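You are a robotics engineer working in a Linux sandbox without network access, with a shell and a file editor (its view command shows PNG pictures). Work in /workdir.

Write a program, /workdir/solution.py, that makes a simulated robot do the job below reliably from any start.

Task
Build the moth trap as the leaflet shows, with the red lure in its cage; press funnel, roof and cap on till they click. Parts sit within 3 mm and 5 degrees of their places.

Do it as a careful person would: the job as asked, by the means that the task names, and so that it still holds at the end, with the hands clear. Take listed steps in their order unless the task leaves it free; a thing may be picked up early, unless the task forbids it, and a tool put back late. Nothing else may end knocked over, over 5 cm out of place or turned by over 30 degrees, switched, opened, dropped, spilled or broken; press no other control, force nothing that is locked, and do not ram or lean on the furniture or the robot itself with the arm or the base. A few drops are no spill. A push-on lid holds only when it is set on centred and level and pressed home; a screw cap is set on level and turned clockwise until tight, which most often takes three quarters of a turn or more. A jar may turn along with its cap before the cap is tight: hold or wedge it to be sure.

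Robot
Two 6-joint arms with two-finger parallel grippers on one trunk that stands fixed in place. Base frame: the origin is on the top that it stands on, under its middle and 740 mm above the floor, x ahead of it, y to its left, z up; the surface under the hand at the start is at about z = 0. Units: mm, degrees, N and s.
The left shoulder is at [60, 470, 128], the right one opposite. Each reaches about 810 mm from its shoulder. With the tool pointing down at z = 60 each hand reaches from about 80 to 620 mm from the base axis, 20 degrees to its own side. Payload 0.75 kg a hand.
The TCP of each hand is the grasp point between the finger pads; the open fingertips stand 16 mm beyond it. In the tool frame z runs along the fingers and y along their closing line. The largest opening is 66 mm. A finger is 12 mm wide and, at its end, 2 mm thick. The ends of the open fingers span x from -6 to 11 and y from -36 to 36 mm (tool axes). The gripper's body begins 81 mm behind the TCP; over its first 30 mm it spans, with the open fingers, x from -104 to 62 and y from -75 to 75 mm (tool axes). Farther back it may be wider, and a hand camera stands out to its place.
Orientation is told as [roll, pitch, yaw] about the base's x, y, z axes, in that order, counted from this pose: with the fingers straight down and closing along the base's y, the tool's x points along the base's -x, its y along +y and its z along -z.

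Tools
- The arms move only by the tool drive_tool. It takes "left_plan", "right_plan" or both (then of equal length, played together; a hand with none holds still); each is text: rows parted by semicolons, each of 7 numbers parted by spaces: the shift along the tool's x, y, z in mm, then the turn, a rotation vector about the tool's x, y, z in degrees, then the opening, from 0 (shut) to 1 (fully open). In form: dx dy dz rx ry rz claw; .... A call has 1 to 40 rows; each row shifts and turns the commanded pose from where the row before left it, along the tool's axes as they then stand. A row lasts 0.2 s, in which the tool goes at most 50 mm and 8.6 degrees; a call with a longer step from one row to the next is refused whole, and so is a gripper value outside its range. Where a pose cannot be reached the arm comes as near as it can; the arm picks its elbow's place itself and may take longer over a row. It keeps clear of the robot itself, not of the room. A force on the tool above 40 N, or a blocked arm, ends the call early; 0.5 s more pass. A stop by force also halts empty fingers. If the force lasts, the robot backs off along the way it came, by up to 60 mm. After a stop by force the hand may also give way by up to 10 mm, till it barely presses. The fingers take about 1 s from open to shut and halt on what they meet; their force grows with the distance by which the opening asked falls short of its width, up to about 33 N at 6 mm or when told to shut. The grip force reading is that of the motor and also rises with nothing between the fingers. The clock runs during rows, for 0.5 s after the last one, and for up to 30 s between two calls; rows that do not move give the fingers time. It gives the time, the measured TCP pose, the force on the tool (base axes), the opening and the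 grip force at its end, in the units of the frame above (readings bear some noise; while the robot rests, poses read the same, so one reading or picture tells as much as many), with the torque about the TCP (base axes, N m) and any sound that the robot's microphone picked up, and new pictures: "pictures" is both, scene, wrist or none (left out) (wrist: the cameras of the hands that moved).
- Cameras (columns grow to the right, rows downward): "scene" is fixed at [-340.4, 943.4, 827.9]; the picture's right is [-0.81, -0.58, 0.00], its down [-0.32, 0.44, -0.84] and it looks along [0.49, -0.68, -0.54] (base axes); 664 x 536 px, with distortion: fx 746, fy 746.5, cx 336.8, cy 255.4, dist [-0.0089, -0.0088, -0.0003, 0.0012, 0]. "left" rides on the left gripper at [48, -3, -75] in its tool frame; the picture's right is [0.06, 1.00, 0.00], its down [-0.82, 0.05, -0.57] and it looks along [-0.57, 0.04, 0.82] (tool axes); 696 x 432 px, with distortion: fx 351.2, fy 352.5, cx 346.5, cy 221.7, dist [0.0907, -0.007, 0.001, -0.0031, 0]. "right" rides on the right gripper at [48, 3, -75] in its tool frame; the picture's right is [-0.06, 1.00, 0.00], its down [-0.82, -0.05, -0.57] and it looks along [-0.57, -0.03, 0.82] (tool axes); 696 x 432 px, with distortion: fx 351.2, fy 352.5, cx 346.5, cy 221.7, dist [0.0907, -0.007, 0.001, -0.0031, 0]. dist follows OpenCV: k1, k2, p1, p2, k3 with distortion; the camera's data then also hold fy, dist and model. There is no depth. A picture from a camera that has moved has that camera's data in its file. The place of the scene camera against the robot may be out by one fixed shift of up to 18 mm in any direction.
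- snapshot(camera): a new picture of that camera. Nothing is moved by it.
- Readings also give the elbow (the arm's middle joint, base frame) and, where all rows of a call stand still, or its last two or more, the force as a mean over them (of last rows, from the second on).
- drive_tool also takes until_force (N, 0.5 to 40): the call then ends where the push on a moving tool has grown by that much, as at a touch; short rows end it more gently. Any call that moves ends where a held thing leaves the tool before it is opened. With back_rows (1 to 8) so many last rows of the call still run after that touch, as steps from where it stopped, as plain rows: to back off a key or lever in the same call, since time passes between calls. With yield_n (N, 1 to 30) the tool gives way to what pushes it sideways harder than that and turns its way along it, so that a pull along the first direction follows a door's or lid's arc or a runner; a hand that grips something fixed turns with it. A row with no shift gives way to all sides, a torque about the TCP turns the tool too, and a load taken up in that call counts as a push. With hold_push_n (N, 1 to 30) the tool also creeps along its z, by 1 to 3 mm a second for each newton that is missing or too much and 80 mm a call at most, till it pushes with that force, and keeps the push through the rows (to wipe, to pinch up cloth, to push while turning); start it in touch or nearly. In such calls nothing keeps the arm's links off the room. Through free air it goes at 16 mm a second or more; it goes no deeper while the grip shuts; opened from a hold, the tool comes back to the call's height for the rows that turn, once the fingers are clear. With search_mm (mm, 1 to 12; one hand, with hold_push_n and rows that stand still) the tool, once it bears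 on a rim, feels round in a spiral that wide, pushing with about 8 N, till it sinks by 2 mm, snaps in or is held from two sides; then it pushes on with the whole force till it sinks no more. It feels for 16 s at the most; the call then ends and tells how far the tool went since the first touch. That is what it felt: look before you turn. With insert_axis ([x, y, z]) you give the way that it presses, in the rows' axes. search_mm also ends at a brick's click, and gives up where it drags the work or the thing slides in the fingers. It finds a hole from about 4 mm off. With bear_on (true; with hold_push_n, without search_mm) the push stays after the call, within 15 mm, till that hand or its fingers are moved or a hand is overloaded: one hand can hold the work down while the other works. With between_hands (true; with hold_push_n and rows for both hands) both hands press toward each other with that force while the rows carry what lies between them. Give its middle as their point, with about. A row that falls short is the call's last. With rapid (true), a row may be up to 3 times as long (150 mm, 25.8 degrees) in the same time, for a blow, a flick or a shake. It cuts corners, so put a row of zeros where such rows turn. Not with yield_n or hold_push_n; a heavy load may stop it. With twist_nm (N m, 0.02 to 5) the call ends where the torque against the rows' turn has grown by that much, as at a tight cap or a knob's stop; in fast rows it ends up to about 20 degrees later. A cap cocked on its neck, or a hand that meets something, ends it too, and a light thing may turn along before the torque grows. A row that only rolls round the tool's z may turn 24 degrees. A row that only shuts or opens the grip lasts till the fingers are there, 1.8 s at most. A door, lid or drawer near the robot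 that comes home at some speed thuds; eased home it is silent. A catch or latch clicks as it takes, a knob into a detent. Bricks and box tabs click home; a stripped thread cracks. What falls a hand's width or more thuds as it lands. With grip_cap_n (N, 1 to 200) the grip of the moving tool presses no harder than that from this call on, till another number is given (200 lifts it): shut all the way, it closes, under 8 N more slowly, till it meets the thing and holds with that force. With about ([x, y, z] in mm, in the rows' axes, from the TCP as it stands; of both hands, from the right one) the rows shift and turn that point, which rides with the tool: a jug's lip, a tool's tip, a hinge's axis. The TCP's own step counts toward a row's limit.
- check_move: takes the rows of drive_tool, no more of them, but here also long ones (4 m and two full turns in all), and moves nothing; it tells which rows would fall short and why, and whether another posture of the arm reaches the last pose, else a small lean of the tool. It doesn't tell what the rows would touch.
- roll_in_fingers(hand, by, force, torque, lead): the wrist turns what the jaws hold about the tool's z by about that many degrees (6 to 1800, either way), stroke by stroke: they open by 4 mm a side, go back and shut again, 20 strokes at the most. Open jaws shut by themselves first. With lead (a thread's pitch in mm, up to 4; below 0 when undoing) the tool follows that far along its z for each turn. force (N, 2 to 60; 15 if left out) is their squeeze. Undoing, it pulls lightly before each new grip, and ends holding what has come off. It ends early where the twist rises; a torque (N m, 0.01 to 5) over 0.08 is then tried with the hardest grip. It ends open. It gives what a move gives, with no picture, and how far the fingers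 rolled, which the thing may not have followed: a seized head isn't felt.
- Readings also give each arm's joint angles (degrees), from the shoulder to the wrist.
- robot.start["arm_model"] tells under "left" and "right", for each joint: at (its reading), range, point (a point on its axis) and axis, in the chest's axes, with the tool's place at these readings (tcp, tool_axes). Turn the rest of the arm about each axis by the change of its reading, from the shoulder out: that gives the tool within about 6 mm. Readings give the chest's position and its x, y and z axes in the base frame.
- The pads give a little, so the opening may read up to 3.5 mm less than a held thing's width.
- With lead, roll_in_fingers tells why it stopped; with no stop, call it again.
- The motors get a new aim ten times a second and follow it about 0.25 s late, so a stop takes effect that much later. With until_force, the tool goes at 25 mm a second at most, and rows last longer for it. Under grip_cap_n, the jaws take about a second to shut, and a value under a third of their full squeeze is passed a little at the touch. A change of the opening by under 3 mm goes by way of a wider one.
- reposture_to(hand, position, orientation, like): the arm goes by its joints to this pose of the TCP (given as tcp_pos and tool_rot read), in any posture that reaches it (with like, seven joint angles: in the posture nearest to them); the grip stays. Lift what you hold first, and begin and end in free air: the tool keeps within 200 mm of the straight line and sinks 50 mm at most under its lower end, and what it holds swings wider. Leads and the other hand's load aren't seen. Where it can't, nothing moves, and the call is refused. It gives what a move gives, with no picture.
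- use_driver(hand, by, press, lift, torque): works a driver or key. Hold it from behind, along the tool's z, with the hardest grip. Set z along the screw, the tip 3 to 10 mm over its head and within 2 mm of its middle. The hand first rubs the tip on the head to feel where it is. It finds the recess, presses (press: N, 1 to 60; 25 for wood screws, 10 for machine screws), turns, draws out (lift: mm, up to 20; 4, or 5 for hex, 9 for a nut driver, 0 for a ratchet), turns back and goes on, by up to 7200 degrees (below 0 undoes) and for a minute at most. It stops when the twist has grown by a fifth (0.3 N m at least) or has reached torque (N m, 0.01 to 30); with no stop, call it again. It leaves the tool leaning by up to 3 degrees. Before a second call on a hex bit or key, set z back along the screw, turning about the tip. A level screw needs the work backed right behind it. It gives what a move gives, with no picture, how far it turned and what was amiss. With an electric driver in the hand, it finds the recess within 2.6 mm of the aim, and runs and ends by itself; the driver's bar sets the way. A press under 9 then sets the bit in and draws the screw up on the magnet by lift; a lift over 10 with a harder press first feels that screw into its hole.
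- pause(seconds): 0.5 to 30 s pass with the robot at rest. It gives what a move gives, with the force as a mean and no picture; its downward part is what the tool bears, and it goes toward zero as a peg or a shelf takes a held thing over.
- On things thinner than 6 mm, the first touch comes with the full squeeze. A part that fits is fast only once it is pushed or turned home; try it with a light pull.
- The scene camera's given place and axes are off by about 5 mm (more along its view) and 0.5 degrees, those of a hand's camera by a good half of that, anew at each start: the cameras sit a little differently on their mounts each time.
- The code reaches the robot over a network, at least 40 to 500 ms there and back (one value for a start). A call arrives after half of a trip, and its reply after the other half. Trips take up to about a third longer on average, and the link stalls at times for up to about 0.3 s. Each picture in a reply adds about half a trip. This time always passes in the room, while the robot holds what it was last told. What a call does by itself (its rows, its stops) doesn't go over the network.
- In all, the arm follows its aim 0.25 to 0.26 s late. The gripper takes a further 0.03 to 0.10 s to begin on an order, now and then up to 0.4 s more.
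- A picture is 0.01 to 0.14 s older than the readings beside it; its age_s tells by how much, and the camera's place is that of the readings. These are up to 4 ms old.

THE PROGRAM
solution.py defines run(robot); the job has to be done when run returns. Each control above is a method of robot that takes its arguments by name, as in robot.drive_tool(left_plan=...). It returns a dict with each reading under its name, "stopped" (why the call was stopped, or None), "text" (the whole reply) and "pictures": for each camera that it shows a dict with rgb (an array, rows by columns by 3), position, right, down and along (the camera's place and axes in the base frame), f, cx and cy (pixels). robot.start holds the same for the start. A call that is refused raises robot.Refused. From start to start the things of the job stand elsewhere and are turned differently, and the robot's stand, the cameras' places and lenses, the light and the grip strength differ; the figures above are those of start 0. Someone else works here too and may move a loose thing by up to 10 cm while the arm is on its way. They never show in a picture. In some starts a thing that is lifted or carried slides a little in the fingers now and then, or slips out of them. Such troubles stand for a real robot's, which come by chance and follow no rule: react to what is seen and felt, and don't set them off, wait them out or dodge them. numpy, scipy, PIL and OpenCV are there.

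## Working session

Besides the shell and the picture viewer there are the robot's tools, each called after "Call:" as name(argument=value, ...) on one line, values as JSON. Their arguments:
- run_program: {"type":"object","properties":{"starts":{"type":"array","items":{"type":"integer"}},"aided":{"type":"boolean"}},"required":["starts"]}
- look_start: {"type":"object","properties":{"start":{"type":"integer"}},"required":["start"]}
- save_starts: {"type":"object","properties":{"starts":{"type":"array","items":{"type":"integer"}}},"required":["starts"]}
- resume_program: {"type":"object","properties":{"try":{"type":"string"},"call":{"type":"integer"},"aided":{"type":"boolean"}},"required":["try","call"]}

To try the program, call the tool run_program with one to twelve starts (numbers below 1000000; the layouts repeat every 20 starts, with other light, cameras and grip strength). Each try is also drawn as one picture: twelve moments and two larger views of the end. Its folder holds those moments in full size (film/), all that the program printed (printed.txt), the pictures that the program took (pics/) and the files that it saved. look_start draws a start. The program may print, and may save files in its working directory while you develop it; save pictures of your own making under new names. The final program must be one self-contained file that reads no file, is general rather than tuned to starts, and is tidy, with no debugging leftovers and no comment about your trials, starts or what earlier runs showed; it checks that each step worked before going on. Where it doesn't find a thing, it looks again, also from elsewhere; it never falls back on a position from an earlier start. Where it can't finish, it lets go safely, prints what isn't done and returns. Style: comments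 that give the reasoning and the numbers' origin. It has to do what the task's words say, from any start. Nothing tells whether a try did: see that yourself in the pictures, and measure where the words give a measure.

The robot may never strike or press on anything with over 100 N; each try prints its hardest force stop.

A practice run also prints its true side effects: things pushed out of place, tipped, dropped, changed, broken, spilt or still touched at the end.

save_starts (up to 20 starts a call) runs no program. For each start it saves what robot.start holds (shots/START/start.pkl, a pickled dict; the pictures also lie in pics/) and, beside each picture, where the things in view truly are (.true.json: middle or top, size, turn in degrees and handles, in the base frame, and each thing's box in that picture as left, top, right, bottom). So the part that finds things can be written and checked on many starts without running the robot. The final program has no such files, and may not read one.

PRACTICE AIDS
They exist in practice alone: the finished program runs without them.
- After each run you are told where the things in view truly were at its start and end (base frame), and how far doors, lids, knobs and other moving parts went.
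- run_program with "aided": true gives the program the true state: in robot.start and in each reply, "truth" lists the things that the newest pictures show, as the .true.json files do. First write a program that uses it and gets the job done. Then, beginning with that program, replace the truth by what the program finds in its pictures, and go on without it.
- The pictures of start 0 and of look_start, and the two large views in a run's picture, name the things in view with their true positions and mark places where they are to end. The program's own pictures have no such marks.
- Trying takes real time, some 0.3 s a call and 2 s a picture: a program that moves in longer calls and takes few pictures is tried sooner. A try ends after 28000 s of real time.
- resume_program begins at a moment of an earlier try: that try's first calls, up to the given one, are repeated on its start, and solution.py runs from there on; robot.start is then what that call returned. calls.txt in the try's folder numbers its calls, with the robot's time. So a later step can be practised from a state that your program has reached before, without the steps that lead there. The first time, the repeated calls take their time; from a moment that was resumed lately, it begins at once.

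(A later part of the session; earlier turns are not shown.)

```bash
cd /workdir; cat dev/src/a_base.py dev/src/b_view.py
```

```text
from collections import namedtuple
from itertools import islice

import cv2
import numpy as np
from scipy.spatial.distance import cdist

SIDES = ("left", "right")
X_AXIS, Y_AXIS, UP = np.eye(3)
ORIGIN = np.eye(4)


# ----------------------------------------------------------------------------
# Poses: 4 x 4 matrices, in mm; angles in degrees
# ----------------------------------------------------------------------------

def rot(vector):
    return cv2.Rodrigues(np.radians(np.asarray(vector, float)))[0]


def rotvec(matrix):
    return np.degrees(cv2.Rodrigues(np.ascontiguousarray(matrix))[0].ravel())


def pose(position=(0, 0, 0), turn=ORIGIN[:3, :3]):
    result = ORIGIN.copy()
    result[:3, :3], result[:3, 3] = turn, position
    return result


def inv(frame):
    return pose(-frame[:3, :3].T @ frame[:3, 3], frame[:3, :3].T)


def apply(frame, points):
    return np.asarray(points, float) @ frame[:3, :3].T + frame[:3, 3]


def nudged(frame, step):
    """The frame shifted by step[:3] and turned by step[3:] about its own origin (outer axes)."""
    return pose(frame[:3, 3] + step[:3], rot(step[3:]) @ frame[:3, :3])


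def between(start, end):
    """The step for which nudged(start, step) is end."""
    return np.r_[end[:3, 3] - start[:3, 3], rotvec(end[:3, :3] @ start[:3, :3].T)]


def raised(frame, height):
    return pose(frame[:3, 3] + height * UP, frame[:3, :3])


def norm(vector):
    return float(np.sqrt(np.dot(vector, vector)))


def wrap(angle, period=360):
    return (angle + period / 2) % period - period / 2


def bearing(vector):
    return float(np.degrees(np.arctan2(vector[1], vector[0])))


def outward(angle):
    return rot(angle * UP)[:, 0]


def tilt(frame):
    return float(np.degrees(np.arccos(np.clip(frame[2, 2], -1, 1))))


def ring(radius, height, count, phase=0.0):
    angle = np.radians(phase) + np.arange(count) * 2 * np.pi / count
    return np.c_[radius * np.cos(angle), radius * np.sin(angle), np.full(count, float(height))]


def grid(*axes):
    return np.stack(np.meshgrid(*axes, indexing="ij"), -1).reshape(-1, len(axes)).astype(float)


# ----------------------------------------------------------------------------
# The parts. All are turned shapes; the figures are measured from close
# pictures, with z = 0 at the foot of the upright part.
# ----------------------------------------------------------------------------

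TABLE, WHITE, YELLOW, GREEN, RED, BLACK, OTHER = range(7)


class Solid:
    """An outline of (radius, z, sharp) corners, spun about an upright axis.

    It runs outward along the underside, up the outside and back over the top.
    Corners marked sharp show as crisp circles in a picture.
    """

    def __init__(self, colour, outline, at=(0, 0, 0)):
        self.colour, self.at = colour, np.array(at, float)
        self.r, self.z, self.sharp = np.array(outline, float).T
        dr, self.dz = np.diff(self.r), np.diff(self.z)
        # The light comes from above: faces that look up are bright, those in a hole are dark.
        self.shade = (-dr - 0.3 * (self.dz < 0) * abs(self.dz)) / np.hypot(dr, self.dz)
        self.dz = np.where(self.dz == 0, 1e-3, self.dz)
        self.slope = dr / self.dz

    def hit(self, eye, rays):
        """Where along each ray the solid is first met, and the shade of that face."""
        eye = eye - self.at
        a0, a1 = self.r[:-1] + self.slope * (eye[2] - self.z[:-1]), self.slope * rays[:, 2:]
        a = (rays[:, :2] ** 2).sum(1)[:, None] - a1 ** 2
        b = (rays[:, :2] @ eye[:2])[:, None] - a0 * a1
        with np.errstate(all="ignore"):
            root = np.sqrt(b * b - a * (eye[:2] @ eye[:2] - a0 ** 2))
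            t = np.stack([(-b - root) / a, (-b + root) / a])
            along = (eye[2] + t * rays[:, 2:] - self.z[:-1]) / self.dz
            t = np.where((along >= 0) & (along <= 1) & (t > 0), t, np.inf).min(0)
        return t.min(1), self.shade[t.argmin(1)]

    def distance(self, points):
        """From the surface; below zero inside."""
        points = points - self.at
        r, z = np.hypot(points[:, :1], points[:, 1:2]) - self.r[:-1], points[:, 2:] - self.z[:-1]
        dr = np.diff(self.r)
        along = np.clip((r * dr + z * self.dz) / (dr ** 2 + self.dz ** 2), 0, 1)
        crossings = ((z / self.dz >= 0) & (z / self.dz < 1) & (r < self.slope * z)).sum(1)
        return np.hypot(r - along * dr, z - along * self.dz).min(1) * (1 - 2 * (crossings % 2))

    def edges(self, eye, spacing):
        """Points and tangents of the sharp circles and of the side contours seen from eye."""
        points, tangents = [], []
        for r, z in zip(self.r[self.sharp > 0], self.z[self.sharp > 0]):
            unit = ring(1, 0, int(np.clip(2 * np.pi * r / spacing, 12, 160)))
            points.append(r * unit + z * UP)
            tangents.append(np.cross(UP, unit))
        eye = eye - self.at
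        for r, z, dz, slope in zip(self.r, self.z, self.dz, self.slope):
            cosine = (r + slope * (eye[2] - z)) / max(norm(eye[:2]), 1e-6)
            if dz > 4 and abs(cosine) < 0.97:
                rise = np.linspace(0, dz, int(np.clip(dz / spacing, 2, 30)) + 2)[1:-1, None]
                for sign in (-1, 1):
                    unit = outward(bearing(eye) + sign * np.degrees(np.arccos(cosine)))
                    points.append((r + slope * rise) * unit + (z + rise) * UP)
                    tangents.append(np.tile(slope * unit + UP, (len(rise), 1)))
        return np.vstack(points) + self.at, np.vstack(tangents)


class Shape:
    def __init__(self, *solids):
        self.solids, self.colour = solids, solids[0].colour
        self.radius = solids[0].r.max()
        self.height = max(solid.z.max() for solid in solids)
        self.middle = self.height / 2 * UP
        self.hull = np.vstack([ring(r, z, int(6 + r / 4)) + solid.at for solid in solids
                               for r, z in zip(solid.r, solid.z) if r > 0])

    def distance(self, balls):
        """Of the nearest ball. Beyond 25 mm the enclosing cylinder stands in for the shape."""
        beyond = np.maximum(np.c_[np.hypot(balls[:, 0], balls[:, 1]) - self.radius,
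                                  abs(balls[:, 2] - self.height / 2) - self.height / 2], 0)
        away = np.hypot(*beyond.T) - balls[:, 3]
        near = balls[away < 25]
        if not len(near):
            return away.min()
        return min(25, *[(solid.distance(near[:, :3]) - near[:, 3]).min() for solid in self.solids])


POST_CIRCLE = 57.0
POSTS = ring(POST_CIRCLE, 0, 4, 45)
SHAPES = {
    "pot": Shape(Solid(WHITE, [(0, 0, 0), (51.8, 0, 1), (63.5, 93, 0), (65.1, 93, 1), (65.1, 105, 1),
                               (60.7, 105, 1), (49, 3, 0), (0, 3, 0)])),
    "funnel": Shape(Solid(YELLOW, [(16, 0, 0), (58.4, 0, 1), (58.4, 8, 0), (65, 8, 1), (65, 35.5, 1),
                                   (51, 35.5, 1), (16, 0.9, 1), (16, 0, 0)]),
                    *[Solid(YELLOW, [(6, 35.5, 0), (6, 78, 1), (3.2, 78, 0), (3.2, 85, 0),
                                     (2, 86.8, 1), (0, 87.5, 0)], at) for at in POSTS]),
    "roof": Shape(Solid(GREEN, [(12.1, 5.6, 0), (78, 5.6, 1), (78, 12.6, 1), (21, 19.6, 1), (21, 31.7, 1),
                                (15.8, 31.7, 0), (15.8, 40, 1), (12.1, 40, 1), (12.1, 5.6, 0)]),
                  *[Solid(YELLOW, [(4.8, 15.5, 0), (4.8, 16.3, 1), (0, 16.4, 0)], at) for at in POSTS],
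                  *[Solid(GREEN, [(0, 0, 0), (7, 0, 0), (7, 5.6, 0)], at) for at in POSTS]),
    "cap": Shape(Solid(WHITE, [(0, 0, 0), (20.9, 0, 1), (20.9, 25.5, 1), (0, 25.5, 0)])),
    "cage": Shape(Solid(BLACK, [(0, 0.5, 0), (11.3, 0.5, 1), (11.3, 40, 0), (15.5, 40, 1), (15.5, 42, 1),
                                (11.4, 42, 0), (11.4, 53, 1), (9.4, 53, 1), (9.4, 2, 0), (0, 2, 0)])),
    "lure": Shape(Solid(RED, [(0, 0, 0), (6.45, 0, 1), (6.45, 21.2, 1), (0, 21.2, 0)])),
}


# ----------------------------------------------------------------------------
# The robot. Link lengths and joint ranges are those of robot.start["arm_model"].
# ----------------------------------------------------------------------------

SHOULDER = {"left": np.array([60, 470, 128.0]), "right": np.array([60, -470, 128.0])}
SENSE = {"left": -1, "right": 1}            # the arms' turning joints count in mirrored senses
UPPER_ARM, FOREARM, HAND = np.array([60, 0, 300.0]), 300.0, 200.0
JOINT_RANGE = np.array([[-175, -104, 2, -175, -105, -175], [175, 70, 178, 175, 126, 175]])
FINGERS_DOWN = np.diag([-1.0, 1, -1])
OPENING = 66.0
TIP = np.array([2.5, 0, 16.0])              # middle of the fingertips, tool frame


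def tool_pose(position, heading, lean=0.0):
    """Fingers closing level, leaning from straight down toward the heading; the camera is behind."""
    return pose(position, rot(heading * UP) @ rot(-lean * Y_AXIS) @ FINGERS_DOWN)


def forward(side, joints, stretch=(0, 0)):
    """Elbow, wrist and tool pose at these joint angles."""
    sense = SENSE[side]
    turn = rot(sense * joints[0] * UP) @ rot(joints[1] * Y_AXIS)
    elbow = SHOULDER[side] + turn @ (UPPER_ARM + stretch[0] * UP)
    turn = turn @ rot(joints[2] * Y_AXIS)
    wrist = elbow + (FOREARM + stretch[1]) * turn[:, 2]
    turn = turn @ rot(sense * joints[3] * UP) @ rot(joints[4] * Y_AXIS) @ rot(sense * joints[5] * UP)
    return elbow, wrist, pose(wrist + HAND * turn[:, 2], turn)


def inverse(side, tool):
    """Joint angles for a tool pose (elbow up, wrist bent down), or None beyond the reach."""
    reach = tool[:3, 3] - HAND * tool[:3, 2] - SHOULDER[side]
    upper, span = norm(UPPER_ARM), norm(reach)
    if not 100 < span < upper + FOREARM:
        return None
    waist = bearing(reach)
    kink = np.degrees(np.arctan2(UPPER_ARM[0], UPPER_ARM[2]))
    bend = np.degrees(np.arccos((span ** 2 - upper ** 2 - FOREARM ** 2) / (2 * upper * FOREARM)))
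    lift = np.degrees(np.arccos((span ** 2 + upper ** 2 - FOREARM ** 2) / (2 * upper * span)))
    shoulder = np.degrees(np.arctan2(norm(reach[:2]), reach[2])) - lift - kink
    rest = (rot(waist * UP) @ rot((shoulder + bend + kink) * Y_AXIS)).T @ tool[:3, :3]
    return np.array([SENSE[side] * waist, shoulder, bend + kink, SENSE[side] * bearing(rest[:, 2]),
                     tilt(rest), SENSE[side] * bearing([-rest[2, 0], rest[2, 1]])])


def rod(start, end, radius):
    """A row of balls (x, y, z, radius) that fills a capsule."""
    count = int(norm(np.subtract(end, start)) / radius) + 2
    return np.c_[np.linspace(start, end, count), np.full(count, float(radius))]


def moved(frame, balls):
    return np.c_[apply(frame, balls[:, :3]), balls[:, 3]]


# The gripper's body is the box given for it, and the wrist behind that.
GRIPPER_BODY = np.vstack([
    np.c_[grid(np.linspace(-89, 47, 7), np.linspace(-60, 60, 6), [-96, -125]), np.full(84, 16.0)],
    rod([0, 0, -140], [0, 0, -200], 45)])
# The mast between the arms leans back from its foot; each arm stands on a wide plate.
MAST = np.vstack([rod([0, 0, 10], [0, 0, 50], 55), rod([0, 0, 70], [-130, 0, 560], 28)])
ARM_FEET = {side: np.vstack([np.c_[ring(75, 0, 12) + at * [1, 1, 0], np.full(12, 32.0)],
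                             rod(at * [1, 1, 0.2], at, 65)]) for side, at in SHOULDER.items()}


def finger_balls():
    """One finger, with its pad at y = 0. It is a wedge, 2 mm thick and 11 mm wide at its tip."""
    balls = []
    for back in (2, 7, 14, 24, 37, 53, 72):
        half_thick, half_wide = min(1 + 0.19 * back, 13), 5.5 + 0.3 * back
        balls += [(TIP[0] + x, half_thick, TIP[2] - back, 1.2 * half_thick)
                  for x in np.linspace(-1, 1, 3) * (half_wide - half_thick)]
    return np.array(balls)


FINGER = finger_balls()


def hand_balls(gap):
    """Fingers and body, tool frame."""
    return np.vstack([FINGER + gap / 2 * np.eye(4)[1], (FINGER + gap / 2 * np.eye(4)[1]) * [1, -1, 1, 1],
                      GRIPPER_BODY])


def arm_balls(side, joints, tool, gap):
    elbow, wrist, _ = forward(side, joints)
    return np.vstack([moved(tool, hand_balls(gap)), rod(wrist, elbow, 38), rod(elbow, SHOULDER[side], 42)])


# The leaflet is a sheet of 420 by 300 mm that leans back by 28 degrees from the front edge of its
# foot. Its frame stands in the middle of that edge, with x pointing back.
LEAFLET_HALF_WIDTH, LEAFLET_TOP, LEAFLET_DEPTH = 210.0, np.array([141, 0, 265.0]), 193.0
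LEAFLET_DOUBT = 6.0     # it is measured more coarsely than the parts


def leaflet_distance(points):
    """From the wedge that the sheet and its foot fill, in the leaflet's frame."""
    face = points @ np.cross(LEAFLET_TOP, Y_AXIS) / norm(LEAFLET_TOP)
    beyond = np.c_[np.maximum(face, points[:, 2] - LEAFLET_TOP[2]),
                   abs(points[:, 1]) - LEAFLET_HALF_WIDTH, points[:, 0] - LEAFLET_DEPTH]
    return np.linalg.norm(np.maximum(beyond, 0), axis=1) + np.minimum(beyond.max(1), 0)


# ----------------------------------------------------------------------------
# One picture
# ----------------------------------------------------------------------------

# Corners of one finger (tool frame; y counts outward from the half gap), for masking it.
FINGER_HULL = np.array([(-1.7, -0.2, 16), (6, -0.2, 16), (7.9, 2.6, 16), (13.8, 13.7, -12),
                        (20, 25, -42), (31, 28, -58), (31, 3, -58), (-11.9, 2.6, -12),
                        (-29, 6, -60), (-29, 28, -60), (20, 28, -68), (20, 3, -68)])
# The three straight edges that outline a fingertip, each running with the finger on one side.
FINGER_LINES = np.array([[(-2.5, 0, 13.8), (-11.86, 2.61, -12)],
                         [(13.78, 13.71, -12), (8.35, 3.5, 13.8)],
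                         [(4.5, -0.18, 16), (-0.2, -0.19, 16)]])


class View:
    """A picture with its lens, its pixels sorted by colour and what hides the parts in it."""

    def __init__(self, camera, picture):
        self.camera = camera
        self.given = pose(picture["position"], rot(rotvec(
            np.c_[picture["right"], picture["down"], picture["along"]])))
        self.focal = np.array([picture["f"], picture.get("fy", picture["f"])])
        self.centre = np.array([picture["cx"], picture["cy"]])
        self.dist = np.array(picture.get("dist", np.zeros(5)), float)
        self.image = cv2.GaussianBlur(picture["rgb"].astype(np.float32), (0, 0), 0.7)
        self.size = np.array(self.image.shape[1::-1])
        self.pose = self.given
        self.colours = None
        self.clutter = np.full(self.image.shape[:2], np.inf, np.float32)    # depth of the robot

    def lens(self, points):
        """Pixels of points in the camera's frame; those beside or behind it land far outside."""
        ahead = points[..., 2] > 0.6 * np.hypot(points[..., 0], points[..., 1])
        x, y = np.moveaxis(points[..., :2] / np.where(ahead, points[..., 2], 1e9)[..., None], -1, 0)
        k1, k2, p1, p2, k3 = self.dist
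        r2 = x * x + y * y
        gain = 1 + r2 * (k1 + r2 * (k2 + r2 * k3))
        bent = np.stack([x * gain + 2 * p1 * x * y + p2 * (r2 + 2 * x * x),
                         y * gain + 2 * p2 * x * y + p1 * (r2 + 2 * y * y)], -1)
< truncated lines 329-401 >
...    spots = (pixels[:, None] + offsets[:, None] * normals[:, None]).astype(np.float32)
        values = cv2.remap(self.image, spots[..., 0], spots[..., 1], cv2.INTER_CUBIC)
        return offsets[1:-1], spots[:, 1:-1], values[:, 2:] - values[:, :-2]


def peaks(strength, offsets, allowed=True):
    """For each row the offset of its best peak, between the samples, and whether it has one."""
    left, mid, right = strength[:, :-2], strength[:, 1:-1], strength[:, 2:]
    fine = offsets[1:-1] + 0.25 * (left - right) / np.minimum(left - 2 * mid + right, -1e-6)
    # Grain makes slopes of 1 to 2 grey levels a pixel. Of two edges the nearer is preferred.
    score = (mid * ((mid >= left) & (mid >= right) & (mid > 3)
                    & np.broadcast_to(allowed, strength.shape)[:, 1:-1])
             * np.exp(-(offsets[1:-1] / offsets[-1]) ** 2))
    best = np.arange(len(score)), score.argmax(1)
    return fine[best], score[best] > 0


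def normals_at(to_pixels, points, tangents):
    pixels = to_pixels(points)
    along = to_pixels(points + 0.05 * tangents) - pixels
    along /= np.linalg.norm(along, axis=1)[:, None] + 1e-12
    return pixels, along[:, ::-1] * [1, -1]


def slopes(function, count, step=0.02):
    """The Jacobian of function at zero."""
    base = function(np.zeros(count))
    return np.stack([(function(step * unit) - base) / step for unit in np.eye(count)], -1)


def fit_mount(view, mount, gap):
    """The camera's place on its hand, from the outline of the open fingers; None if unclear."""
    points = np.vstack([np.linspace(*line, count) for line, count in zip(FINGER_LINES, (14, 14, 5))])
    tangents = np.repeat(FINGER_LINES[:, 1] - FINGER_LINES[:, 0], (14, 14, 5), 0) / 20
    points = np.vstack([(points + gap / 2 * Y_AXIS) * [1, sign, 1] for sign in (1, -1)])
    tangents = np.vstack([tangents * [sign, 1, sign] for sign in (1, -1)])
    step, stiffness = np.zeros(6), np.diag(1 / MOUNT_SPREAD ** 2)
    for reach in (26, 20, 14, 9, 5, 3, 2):
        def to_pixels(points, extra=np.zeros(6)):
            return view.lens(apply(inv(nudged(mount, step + extra)), points))
        pixels, normals = normals_at(to_pixels, points, tangents)
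        offsets, _, slope = view.across(pixels, normals, reach)
        miss, found = peaks(-slope.mean(2), offsets)
        jacobian = slopes(lambda extra: (to_pixels(points, extra) * normals).sum(1), 6)
        weighted = jacobian.T * found / (1 + (4 * miss / reach) ** 2) / 0.5 ** 2
        step += np.linalg.solve(weighted @ jacobian + stiffness, weighted @ miss - stiffness @ step)
    return step if (found & (abs(miss) < 0.5)).mean() > 0.8 else None


def trace(view, pixels, places):
    """What the parts, standing at these places, show at the pixels: depth, name, colour, shade."""
    rays = view.rays(pixels)
    depth, shade = np.full(len(rays), np.inf), np.zeros(len(rays))
    names, colours = np.full(len(rays), "", "U8"), np.full(len(rays), TABLE)
    for name, place in places.items():
        shape, eye = SHAPES[name], apply(inv(place), view.pose[:3, 3])
        local = rays @ place[:3, :3]
        miss = np.linalg.norm(np.cross(shape.middle - eye, local), axis=1) / np.linalg.norm(local, axis=1)
        near = np.flatnonzero(miss < np.hypot(shape.radius, shape.height / 2))
        for solid in shape.solids if len(near) else ():
            t, face = solid.hit(eye, local[near])
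            first = t < depth[near]
            index = near[first]
            depth[index], shade[index] = t[first], face[first]
            names[index], colours[index] = name, solid.colour
    return depth, names, colours, shade


class Match:
    """How well a part at a place agrees with the colours in a picture.

    Inside its outline the pixels should have its colour, and in a band around it they should not.
    """

    def __init__(self, view, name, place, others):
        self.view, self.colour = view, SHAPES[name].colour
        self.depth = view.depth(apply(place, SHAPES[name].middle))
        hull = view.project(apply(place, SHAPES[name].hull))
        hull = hull[hull[:, 0] > -9000]
        self.pixels, self.inside, self.area = np.zeros((0, 2)), np.zeros(0, bool), 1
        if len(hull) < 6:
            return
        band = 0.08 * np.ptp(hull, axis=0).min() + 3
        low = np.maximum(hull.min(0) - band, -0.1 * view.size)
        high = np.minimum(hull.max(0) + band, 1.1 * view.size)
        if (high - low).min() < 6:
            return
        pixels = grid(*np.linspace(low, high, 30).T)
        own = trace(view, pixels, {name: place})[0]
        depth, _, colours, _ = trace(view, pixels, others)
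        self.area = max(np.isfinite(own).sum(), 1)
        useful = np.where(np.isfinite(own), own < depth, colours != self.colour)
        self.pixels, self.inside = pixels[useful], np.isfinite(own)[useful]

    def evidence(self, shifts):
        """The pixels' colours under each shift; -1 where the robot may hide or mimic the part."""
        pixels = self.pixels + np.asarray(shifts, float)[..., None, :]
        clutter = self.view.lookup(self.view.clutter, pixels, 0)
        hidden = clutter < (np.inf if self.colour in (BLACK, WHITE) else self.depth + 30)
        return np.where(hidden, -1, self.view.lookup(self.view.colours, pixels, 0).astype(int))

    def best_shift(self, reach):
        shift = np.zeros(2)
        while True:
            shifts = shift + reach * grid(*[np.linspace(-1, 1, 9)] * 2)
            seen = self.evidence(shifts)
            own = (seen == self.colour) - 1.0 * ((seen != self.colour) & (seen >= 0) & (seen != OTHER))
            # Hidden pixels add nothing either way, so a shift is scored by the part's colour that
            # it covers less the other colours that it covers.
            score = own[:, self.inside].sum(1) - 1e-3 * np.linalg.norm(shifts, axis=1)
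            shift, reach = shifts[score.argmax()], reach / 3
            if reach < 1.5:
                return shift

    def judge(self):
        """Shares: of the part that shows; of that in its colour; of the band in it; of the band on the table."""
        seen = self.evidence([0, 0])
        inner, band = seen[self.inside & (seen >= 0)], seen[~self.inside & (seen >= 0)]
        if len(inner) < 12 or len(band) < 8:
            return 0.0, 0.0, 1.0, 0.0
        return (len(inner) / self.area, (inner == self.colour).sum() / max((inner != OTHER).sum(), 12),
                (band == self.colour).mean(), (band == TABLE).mean())


def slide_to_match(view, name, place, others, spread, reach):
    """Moves the part, in the ways its covariance allows, till it covers its colour best."""
    for _ in range(4):
        match = Match(view, name, place, others)
        if not match.inside.any():
            break
        shift = match.best_shift(reach)
        if norm(shift) < 1.5:
            break
        focus = apply(inv(place), view.pose[:3, 3] + match.depth * view.rays(
            match.pixels[match.inside].mean(0))[0])
        jacobian = slopes(lambda step: view.project(apply(nudged(place, step), focus)), 6)
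        gain = spread @ jacobian.T @ np.linalg.inv(jacobian @ spread @ jacobian.T + np.eye(2))
        place, reach = nudged(place, gain @ shift), max(reach / 2, 4)
    return place


def grain_of(view, name, place):
    """The unit for measuring edges, in pixels: one, or 0.6 mm where the part is so near that the
    pixels are finer than its model."""
    return float(np.clip(0.6 * view.focal[0] / norm(apply(place, SHAPES[name].middle) - view.pose[:3, 3]), 1, 2.5))


def visible_edges(view, name, place, others):
    """The part's edges that should show: points, tangents, colours on either side, change of shade."""
    eye, grain = apply(inv(place), view.pose[:3, 3]), grain_of(view, name, place)
    spacing = 3.5 * grain * norm(eye - SHAPES[name].middle) / view.focal[0]
    sets = [solid.edges(eye, spacing) for solid in SHAPES[name].solids]
    points, tangents = (np.vstack(part) for part in zip(*sets))
    pixels, normals = normals_at(lambda p: view.project(apply(place, p)), points, tangents)
    depth = view.depth(apply(place, points))
    limit = np.inf if SHAPES[name].colour == BLACK else depth + 20
    keep = np.all([view.lookup(view.clutter, pixels + side * normals, 0) >= limit for side in (-3, 3)], 0)
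    if keep.sum() < 10:
        return None
    points, tangents, pixels, normals, depth = (a[keep] for a in (points, tangents, pixels, normals, depth))
    offsets = grain * np.array([-2, -0.3, 0.3, 2])[:, None, None]
    met, names, colours, shade = (a.reshape(4, -1) for a in trace(
        view, pixels + offsets * normals, {**others, name: place}))
    outline = colours[1] != colours[2]
    contrast = np.where(outline, 0, shade[2] - shade[1])
    keep = ((met[1:3].max(0) > depth - 1.5) & (met[1:3].min(0) > depth - 12) & (names[1:3] == name).any(0)
            & (colours[0] == colours[1]) & (colours[2] == colours[3])
            & (outline | (abs(contrast) > 0.25) & (shade[0] == shade[1]) & (shade[2] == shade[3])))
    return points[keep], tangents[keep], colours[1:3, keep], contrast[keep]


def fit_edges(view, name, place, others, spread):
    """Fits the part to the edges in the picture, held only loosely by the covariance spread.

    Returns the fitted pose, rows and values with rows @ step = values + unit noise for a further
    step from that pose, and the share of the edges that were met; or None.
    """
    step = np.zeros(7)      # the pose, and how many pixels too fat the outline shows
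    stiffness = np.zeros((7, 7))
    stiffness[:6, :6], stiffness[6, 6] = np.linalg.inv(spread), 1 / 0.15 ** 2
    own, grain = SHAPES[name].colour, grain_of(view, name, place)
    for turn, reach in enumerate((9, 7, 5, 4, 3, 2.5, 2, 2)):
        fitted = nudged(place, step[:6])
        if turn in (0, 4):
            edges = visible_edges(view, name, fitted, others)
            if edges is None or len(edges[0]) < 10:
                return None
            points, tangents, sides, contrast = edges
        pixels, normals = normals_at(lambda p: view.project(apply(fitted, p)), points, tangents)
        offsets, spots, slope = view.across(pixels, grain * normals, reach)
        before, after = (view.lookup(view.colours, spots + side * grain * normals[:, None], OTHER)
                         for side in (-2, 2))
        # An outline must have the part's colour on its own side only; an edge within the part
        # must grow lighter toward the face that looks up more.
        inward = (sides[1] == own) * 1.0 - (sides[0] == own)
        inner, outer = np.where(inward[:, None] > 0, (after, before), (before, after))
        allowed = np.where(inward[:, None] != 0, ((inner == own) | (inner == OTHER)) & (outer != own),
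                           (inner != TABLE) & (outer != TABLE))
        strength = np.where(inward[:, None] != 0, np.linalg.norm(slope, axis=2) / np.sqrt(3),
                            slope.mean(2) * np.sign(contrast)[:, None])
        miss, found = peaks(strength, offsets, allowed)
        miss = miss + inward * step[6]
        jacobian = np.c_[slopes(lambda extra: (view.project(apply(nudged(fitted, extra), points))
                                               * normals).sum(1) / grain, 6), -inward]
        noise = np.where(inward != 0, 0.45, 0.8)
        weighted = jacobian.T * found / (1 + (4 * miss / reach) ** 2) / noise ** 2
        information, pull = weighted @ jacobian, weighted @ miss
        step += np.linalg.solve(information + stiffness, pull - stiffness @ step)
    fat = information[:6, 6] / (information[6, 6] + stiffness[6, 6])
    pull = pull[:6] - fat * (pull[6] - stiffness[6, 6] * step[6])
    weights, axes = np.linalg.eigh(information[:6, :6] - np.outer(fat, information[6, :6]))
    root, axes = np.sqrt(weights[weights > 1e-3]), axes.T[weights > 1e-3]
    met = found & (abs(miss) < 1)
    if met.sum() < 10:
        return None
    return fitted, root[:, None] * axes, axes @ pull / root, np.average(met, weights=noise ** -2)


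def best_turn(view, name, place):
    """The place with the turn at which the funnel's posts or the roof's dots lie on yellow."""
    if name not in ("funnel", "roof"):
        return place, np.inf
    marks = np.vstack([POSTS + z * UP for z in (range(45, 86, 4) if name == "funnel" else [15])])
    body, scores = SHAPES[name].solids[0], []
    eye = apply(inv(place), view.pose[:3, 3])
    for turn in range(90):
        points = marks @ rot(turn * UP).T
        pixels = view.project(apply(place, points))
        telling = view.lookup(view.clutter, pixels, 0) > view.depth(apply(place, points))
        if name == "funnel":    # posts tell only where they stand out from the body
            telling &= np.isinf(body.hit(eye, points - eye)[0])
        yellow = view.lookup(view.colours, pixels[telling], OTHER) == YELLOW
        scores.append(yellow.sum() - 0.5 * (~yellow).sum() * (name == "funnel"))
    smooth = sum(np.roll(scores, shift) * (4 - abs(shift)) for shift in range(-3, 4)) / 16
    return place @ pose(turn=rot(float(smooth.argmax()) * UP)), smooth.max() / (4 if name == "funnel" else 1)


def find_leaflet(views, places):
    """The leaflet's frame: where its face covers the most paper and the least else."""
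    worths = []
    for view in views:
        worth = np.where(view.colours == TABLE, -1.0, np.where(view.colours == OTHER, -0.7, 1))
        explained = np.isfinite(view.clutter).astype(np.uint8)
        for name, place in places.items():
            outline = view.project(apply(place, SHAPES[name].hull))
            if (outline > -9000).all():
                cv2.fillConvexPoly(explained, cv2.convexHull(outline.astype(np.int32)), 1)
        worths.append(cv2.GaussianBlur(worth * (1 - explained), (0, 0), 4))
    best, score = np.array([425.0, 0, 0]), None     # it stands ahead and faces the robot
    for reach, counts, cells in (([275, 600, 24], (19, 31, 7), 6), ([40, 50, 8], (7, 7, 7), 16),
                                 ([10, 12, 2], (5, 5, 5), 20)):
        across, rise = (grid(range(cells), range(cells)).T + 0.5) / cells
        face = np.outer(2 * across - 1, Y_AXIS) * LEAFLET_HALF_WIDTH + np.outer(rise, LEAFLET_TOP)
        frames = [pose([x, y, 0], rot(turn * UP)) for x, y, turn in
                  best + grid(*[np.linspace(-r, r, count) for r, count in zip(reach, counts)])]
        spots = np.array([apply(frame, face) for frame in frames])
        normals = np.array(frames)[:, :3, :3] @ np.cross(LEAFLET_TOP, Y_AXIS) * 2 * LEAFLET_HALF_WIDTH
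        score = np.zeros(len(frames))
        for view, worth in zip(views, worths):
            facing = np.maximum(((view.pose[:3, 3] - spots) * normals[:, None]).sum(2), 0)
            area = facing / np.maximum(view.depth(spots), 250) ** 3     # of the face, as an angle
            score += (view.lookup(worth, view.project(spots), 0) * area).mean(1)
        frame = frames[score.argmax()]
        best = np.r_[frame[:2, 3], bearing(frame[:3, 0])]
    return frame
```

```bash
cd /workdir; sed -n 38,120p dev/src/b_view.py; cat dev/src/c_world.py
```

```text
        r2 = x * x + y * y
        gain = 1 + r2 * (k1 + r2 * (k2 + r2 * k3))
        bent = np.stack([x * gain + 2 * p1 * x * y + p2 * (r2 + 2 * x * x),
                         y * gain + 2 * p2 * x * y + p1 * (r2 + 2 * y * y)], -1)
        return np.where(ahead[..., None], bent * self.focal + self.centre, -9999.0)

    def project(self, points):
        return self.lens(apply(inv(self.pose), points))

    def depth(self, points):
        return (points - self.pose[:3, 3]) @ self.pose[:3, 2]

    def rays(self, pixels):
        """Directions in the base frame, scaled to a depth of one."""
        flat = (np.reshape(pixels, (-1, 1, 2)) - self.centre) / self.focal
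        flat = cv2.undistortPoints(flat, np.eye(3), self.dist)[:, 0]
        return np.c_[flat, np.ones(len(flat))] @ self.pose[:3, :3].T

    def on_level(self, pixels, height):
        rays = self.rays(pixels)
        return self.pose[:3, 3] + rays * (height - self.pose[2, 3]) / np.minimum(rays[:, 2:], -1e-3)

    def lookup(self, image, pixels, outside):
        index = np.rint(pixels).astype(int)
        inside = ((index >= 1) & (index < self.size - 1)).all(-1)
        index = np.clip(index, 0, self.size - 1)
        return np.where(inside, image[index[..., 1], index[..., 0]], outside)

    def sort_colours(self, tone):
        """Sorts the pixels by colour and returns the table's tone, which serves as a grey card.

        The scales are logarithms of colour ratios, which shadows leave alone. On the first the
        table scatters by 0.1 and white lies 0.35 below it, but only 0.15 where the table's blue
        shines on it. Where little of the table shows, the camera's last tone stands in.
        """
        red, green, blue = np.moveaxis(np.log(self.image + 4), -1, 0)
        scales = np.stack([blue - red, green - (red + blue) / 2, np.log(self.image.mean(2) + 4)], -1)
        spots = self.project(grid(np.arange(-40, 640, 8), np.arange(-560, 560, 8), [0]))
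        spots = spots[self.lookup(self.clutter, spots, 0) == np.inf].astype(int)
        spots = scales[spots[:, 1], spots[:, 0]]
        spots = spots[(spots[:, 0] > 0.2) & (abs(spots[:, 1]) < 0.15) & (spots[:, 2] > 4.1)]
        if len(spots) > 150:
            tone = np.median(spots, 0)
        bluish, greenish, light = np.moveaxis(scales - tone, -1, 0)
        reddish = red - green + tone[0] / 2 + tone[1] - 0.2
        colours = np.full(bluish.shape, OTHER, np.uint8)
        colours[(bluish > -0.12) & (abs(greenish) < 0.12)] = TABLE
        colours[(bluish < -0.15) & (bluish > -0.7) & (abs(greenish) < 0.1) & (light > -0.5)] = WHITE
        colours[(bluish > -0.75) & (abs(greenish) < 0.2)
                & ((light < -1.05) | (light < -0.5) & (bluish < -0.1))] = BLACK
        colours[(greenish > np.where(light > -0.8, 0.13, 0.2)) & (bluish > -0.6)] = GREEN
        colours[(bluish < -0.9) & (reddish > -0.05)] = YELLOW
        colours[(bluish < -0.75) & (reddish > 0.5)] = RED
        self.colours = colours
        return tone

    def hide_balls(self, balls):
        depth, pixels = self.depth(balls[:, :3]), self.project(balls[:, :3])
        for i in np.argsort(-depth):
            if pixels[i, 0] > -9000 and depth[i] > balls[i, 3] + 10:
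                # Toward the picture's edge a ball is drawn out; the margin covers that.
                size = balls[i, 3] * norm(balls[i, :3] - self.pose[:3, 3]) / depth[i] ** 2
                cv2.circle(self.clutter, tuple(int(v) for v in pixels[i]),
                           int(self.focal[0] * size) + 3, float(depth[i]), -1)

    def hide_fingers(self, mount, gap):
        for sign in (-1, 1):
            corners = apply(inv(mount), (FINGER_HULL + gap / 2 * Y_AXIS) * [1, sign, 1])
            flat = corners[:, :2] / np.maximum(corners[:, 2:], 1)
            outline = cv2.convexHull((flat * self.focal + self.centre).astype(np.int32))
            cv2.fillConvexPoly(self.clutter, outline, 1.0)
            cv2.polylines(self.clutter, [outline], True, 1.0, 11)

    def across(self, pixels, normals, reach):
        """Offsets, in half pixels, along the normals; the pixels there; the colour's slope there."""
        offsets = np.arange(-reach - 1, reach + 1.01, 0.5)
        spots = (pixels[:, None] + offsets[:, None] * normals[:, None]).astype(np.float32)
        values = cv2.remap(self.image, spots[..., 0], spots[..., 1], cv2.INTER_CUBIC)
        return offsets[1:-1], spots[:, 1:-1], values[:, 2:] - values[:, :-2]


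def peaks(strength, offsets, allowed=True):
    """For each row the offset of its best peak, between the samples, and whether it has one."""


# ----------------------------------------------------------------------------
# What is where. One Kalman filter holds the errors of both arms, those of the
# cameras and the parts' poses, so that every picture also calibrates the arm.
# ----------------------------------------------------------------------------

MOUNT_SPREAD = np.array([2.8, 1.5, 2.8, 0.3, 0.3, 0.3])     # as told of the hand cameras
DRIFT_SPREAD = np.array([0.6, 0.6, 0.6, 0.08, 0.08, 0.08])  # what the arm's model leaves over
ARM_SPREAD = np.r_[0.8, 0.8, 1.2, 2, 2, 3,      # zero errors of the joints; 2 to 6 degrees in all
                   3, 3, 1.5, 0.4, 0.4,         # shift and tilt of the arm's foot
                   1, 1,                        # lengths of the two long links
                   0.3, 0.3,                    # sag of shoulder and elbow, stretched out level
                   DRIFT_SPREAD, MOUNT_SPREAD]
DRIFT, MOUNT = slice(15, 21), slice(21, 27)
SCENE_SPREAD = np.array([12, 12, 12, 0.5, 0.5, 0.5])
ON_TABLE = np.array([1, 1, 0.002, 0.002, 0.002, 1])         # a standing part can only slide and turn


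def spread_of(shift, lean, turn):
    return np.array([shift, shift, shift, lean, lean, turn], float)


class World:
    def __init__(self, start):
        self.slots, spreads = {}, []
        for name, spread in [("left", ARM_SPREAD), ("right", ARM_SPREAD), ("scene", SCENE_SPREAD),
                             *[(name, np.ones(6)) for name in SHAPES]]:
            self.slots[name] = len(spreads) + np.arange(len(spread))
            spreads.extend(spread)
        self.state, self.cov = np.zeros(len(spreads)), np.diag(np.square(spreads))
        self.parent, self.origin = {}, {}       # a part rides on a hand, a part or the table (None)
        self.joints, self.read, self.gap = {}, {}, {}
        self.note(start)
        self.given_mount = {side: inv(self.read[side]) @ View(side, start["pictures"][side]).given
                            for side in SIDES}
        self.mount_known = set()
        self.tone = dict.fromkeys(start["pictures"], np.array([0.42, -0.02, 4.85]))
        self.leaflet = None
        self.lost = set()                       # parts that are no longer where they were last seen

    def note(self, reply):
        """Takes over the readings of a reply."""
        for side in SIDES:
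            if side + "_tcp_pos" not in reply:
                continue
            roll, pitch, yaw = reply[side + "_tool_rot"]
            read = pose(reply[side + "_tcp_pos"],
                        rot(yaw * UP) @ rot(pitch * Y_AXIS) @ rot(roll * X_AXIS) @ FINGERS_DOWN)
            # What the model leaves over changes with the posture, over some 200 mm or 50 degrees.
            way = norm(between(self.read.get(side, read), read) * [1, 1, 1, 4, 4, 4])
            keep, slot = np.exp(-(way + 3) / 200), self.slots[side][DRIFT]
            self.state[slot] *= keep
            self.cov[slot] *= keep
            self.cov[:, slot] *= keep
            self.cov[slot, slot] += (1 - keep ** 2) * DRIFT_SPREAD ** 2
            self.read[side], self.gap[side] = read, reply[side + "_finger_gap"]
            self.joints[side] = np.delete(reply[side + "_joint angles"], 2)     # the third is a dummy

    def true_tool(self, side, read, joints, state):
        error = state[self.slots[side]]
        lever = np.sin(np.radians([joints[1] + 11, joints[1] + joints[2]]))
        bent = joints + error[:6] + np.r_[0, error[13] * lever.mean(), error[14] * lever[1], 0, 0, 0]
        foot = pose(SHOULDER[side])
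        foot = nudged(foot, np.r_[error[6:11], 0]) @ inv(foot)
        # The joints read to 0.1 degrees only, so they give just the correction to the finer pose.
        tool = foot @ forward(side, bent, error[11:13])[2] @ inv(forward(side, joints)[2]) @ read
        return nudged(tool, error[DRIFT])

    def reading_for(self, side, tool):
        """What the arm must read for its tool to be truly there."""
        read = tool
        for _ in range(3):
            joints = inverse(side, read)
            joints = self.joints[side] if joints is None else joints
            read = read @ inv(self.true_tool(side, read, joints, self.state)) @ tool
        return read

    def place(self, name, state=None):
        """The true pose of a hand or a part."""
        state = self.state if state is None else state
        if name is None:
            return np.eye(4)
        if name in SIDES:
            return self.true_tool(name, self.read[name], self.joints[name], state)
        return self.place(self.parent[name], state) @ self.relative(name, state)

    def relative(self, name, state=None):
        """The pose of a part on what carries it."""
        return nudged(self.origin[name], (self.state if state is None else state)[self.slots[name]])

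    def mount(self, side, state):
        return nudged(self.given_mount[side], state[self.slots[side][MOUNT]])

    def camera(self, view, state):
        if view.camera == "scene":
            return nudged(view.given, state[self.slots["scene"]])
        return self.place(view.camera, state) @ self.mount(view.camera, state)

    def chain(self, name):
        """The part and all that carries it."""
        return [name] + (self.chain(self.parent[name]) if self.parent.get(name) else [])

    def stack(self, name):
        """All the parts that ride on this hand or part, and the part itself."""
        return [other for other in self.parent if name in self.chain(other)]

    def places(self, without=None):
        return {name: self.place(name) for name in self.parent if name != without}

    def jacobian(self, function, names):
        """Of a function of the state that depends on these hands, cameras and parts only."""
        index = np.unique(np.concatenate([self.slots[name] for name in names]))
        result = slopes(lambda step: function(self.state + np.bincount(index, step, len(self.state))),
                        len(index))
        full = np.zeros((len(result), len(self.state)))
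        full[:, index] = result
        return full

    def put(self, name, parent, relative, spread):
        """Forgets what was known of a part and starts afresh."""
        slot = self.slots[name]
        self.parent[name], self.origin[name] = parent, relative
        self.state[slot] = self.cov[slot] = self.cov[:, slot] = 0
        self.cov[slot, slot] = np.square(spread)

    def loosen(self, name, spread):
        slot = self.slots[name]
        self.cov[slot, slot] += np.square(spread * (1 if self.parent[name] else ON_TABLE))

    def forget(self, name):
        for other in self.stack(name):
            del self.parent[other]
        self.lost.discard(name)

    def doubt(self, name, base):
        """The standard error, across the level, of where one hand or part is against another."""
        jacobian = self.jacobian(lambda state: (self.place(name, state) - self.place(base, state))[:2, 3],
                                 self.chain(name) + self.chain(base))
        return np.sqrt(np.linalg.eigvalsh(jacobian @ self.cov @ jacobian.T)[-1])

    def correct(self, jacobian, innovation, noise):
        gain = self.cov @ jacobian.T @ np.linalg.inv(jacobian @ self.cov @ jacobian.T + noise)
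        self.state = self.state + gain @ innovation
        self.cov = self.cov - gain @ jacobian @ self.cov
        self.cov = (self.cov + self.cov.T) / 2

    def open_view(self, camera, picture):
        view = View(camera, picture)
        if camera in SIDES and camera not in self.mount_known and self.gap[camera] > 60:
            step = fit_mount(view, self.given_mount[camera], self.gap[camera])
            if step is not None:
                slot = self.slots[camera][MOUNT]
                self.correct(np.eye(len(self.state))[slot], step - self.state[slot],
                             np.diag(spread_of(0.4, 0.2, 0.2) ** 2))
                self.mount_known.add(camera)
        view.pose = self.camera(view, self.state)
        view.hide_balls(np.vstack([MAST, *ARM_FEET.values(), *[
            arm_balls(side, self.joints[side], self.place(side), self.gap[side])
            for side in SIDES if side != camera]]))
        if camera in SIDES:
            view.hide_fingers(self.mount(camera, self.state), self.gap[camera])
        self.tone[camera] = view.sort_colours(self.tone[camera])
        return view

    def see(self, camera, picture):
        """Takes in a picture. Its verdicts tell which parts were seen, had moved or were gone."""
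        view = self.open_view(camera, picture)
        view.verdicts = {}
        for name in SHAPES:     # the large ones first: they tell most about the camera's pose
            if name in self.parent:
                view.verdicts[name] = self.track(view, name)
        for name in SHAPES:
            missed = view.verdicts.get(name) == "gone" and self.chain(name)[-1] not in SIDES
            if missed and not any(view.verdicts.get(other) in ("seen", "moved")
                                  for other in self.stack(self.chain(name)[-1])):
                self.lost.add(self.chain(name)[-1])
            if name not in self.parent or self.chain(name)[-1] in self.lost:
                if self.search(view, name):
                    view.verdicts[name] = "moved"
            if view.verdicts.get(name) in ("seen", "moved"):
                self.lost.discard(self.chain(name)[-1])
        return view

    def track(self, view, name):
        """Measures a part near where it is thought to be.

        It is "seen" there or has "moved"; where its edges can't be measured, its colour tells
        whether it is "there" or "gone". None means that the picture doesn't tell.
        """
        shape, expected, others = SHAPES[name], self.place(name), self.places(name)
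        shown, agrees, spills, _ = Match(view, name, expected, others).judge()
        if shown < 0.1:
            return None
        by_colour = ("gone" if shown > 0.4 and agrees < 0.35 else
                     "there" if shown > 0.3 and agrees > 0.85 and spills < 0.15 else None)
        names = [view.camera] + self.chain(name)

        def apparent(state):    # a wrong camera pose looks like a displaced part
            return view.pose @ inv(self.camera(view, state)) @ self.place(name, state)

        jacobian = self.jacobian(lambda state: between(expected, apparent(state)), names)
        spread = jacobian @ self.cov @ jacobian.T
        # The fit must be free to show a part that was pushed or has slid in the fingers.
        slack = spread_of(4, 3, 3) if self.parent[name] else spread_of(15, 1, 3) * ON_TABLE
        spread = 4 * spread + np.diag(slack ** 2 + 0.3 ** 2)
        scale = view.focal[0] / norm(apply(expected, shape.middle) - view.pose[:3, 3])
        reach = np.clip(scale * np.sqrt(np.linalg.eigvalsh(spread[:3, :3])[-1]), 5, 60)
        start = slide_to_match(view, name, expected, others, spread, reach)
        shown, agrees, spills, _ = Match(view, name, start, others).judge()
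        if agrees < 0.6 or spills > 0.4:
            return by_colour
        fit = fit_edges(view, name, start, others, spread)
        if fit is None or fit[3] < 0.5:
            return by_colour
        fitted, rows, values, _ = fit
        # However many edges there are, the model of the part and the lens are only so good.
        ray = (fitted[:3, 3] - view.pose[:3, 3]) / view.focal[0]
        floor = np.diag(spread_of(0.1 + 0.2 * norm(ray), 8 / shape.radius, 0.15) ** 2)
        floor[:3, :3] += np.outer(ray, ray)
        noise = np.eye(len(rows)) + rows @ floor @ rows.T
        innovation = values - rows @ between(fitted, expected)
        verdict = "seen"
        surprise = innovation @ np.linalg.solve(
            rows @ jacobian @ self.cov @ jacobian.T @ rows.T + noise, innovation)
        view.notes = getattr(view, 'notes', []) + [(name, round(shown, 2), round(agrees, 2), round(spills, 2), round(fit[3], 2), round(surprise, 1))]  # DEV
        if surprise > 30:       # far beyond chance for six degrees of freedom
            if shown < 0.3 or fit[3] < 0.65:
                return None
            verdict = "moved"
            self.loosen(name if self.chain(name)[-1] in SIDES else self.chain(name)[-1],
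                        spread_of(15, 8, 8))
        self.correct(rows @ jacobian, innovation, noise)
        view.pose = self.camera(view, self.state)
        return verdict

    def search(self, view, name):
        """Looks for a part anywhere on the table: a patch of its colour, size and outline."""
        shape, root = SHAPES[name], self.chain(name)[-1]
        on_root = inv(self.place(root)) @ self.place(name) if root != name else np.eye(4)
        others = {other: place for other, place in self.places().items()
                  if self.chain(other)[-1] not in {root, *self.lost}}
        patches = (view.colours == shape.colour) & (view.clutter == np.inf)
        _, _, stats, centres = cv2.connectedComponentsWithStats(patches.astype(np.uint8))
        best, best_score = None, 0
        spread = np.diag((spread_of(30, 1, 1) * ON_TABLE) ** 2)
        for area, centre in zip(stats[1:, cv2.CC_STAT_AREA], centres[1:]):
            spot = view.on_level(centre, on_root[2, 3] + shape.height / 2)[0]
            scale = view.focal[0] / view.depth(spot)
            if not (-200 < spot[0] < 750 and abs(spot[1]) < 620
                    and 0.4 < area / scale ** 2 / shape.radius / max(shape.height, shape.radius) < 12):
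                continue
            place = slide_to_match(view, name, pose(spot - shape.middle), others, spread, scale * shape.radius)
            shown, agrees, spills, table = Match(view, name, place, others).judge()
            score = agrees - spills + table
            if shown > 0.45 and agrees > 0.7 and spills < 0.25 and table > 0.55 and score > best_score:
                best, best_score = place, score
        if best is None:
            return False
        best, marks = best_turn(view, name, best)
        if marks < 1.2:
            return False
        before = dict(self.parent), dict(self.origin), self.state.copy(), self.cov.copy()
        self.put(root, None, best @ inv(on_root), spread_of(25, 1, 8) * ON_TABLE)
        if self.track(view, name) in ("seen", "moved"):
            return True
        self.parent, self.origin, self.state, self.cov = before
        return False
```

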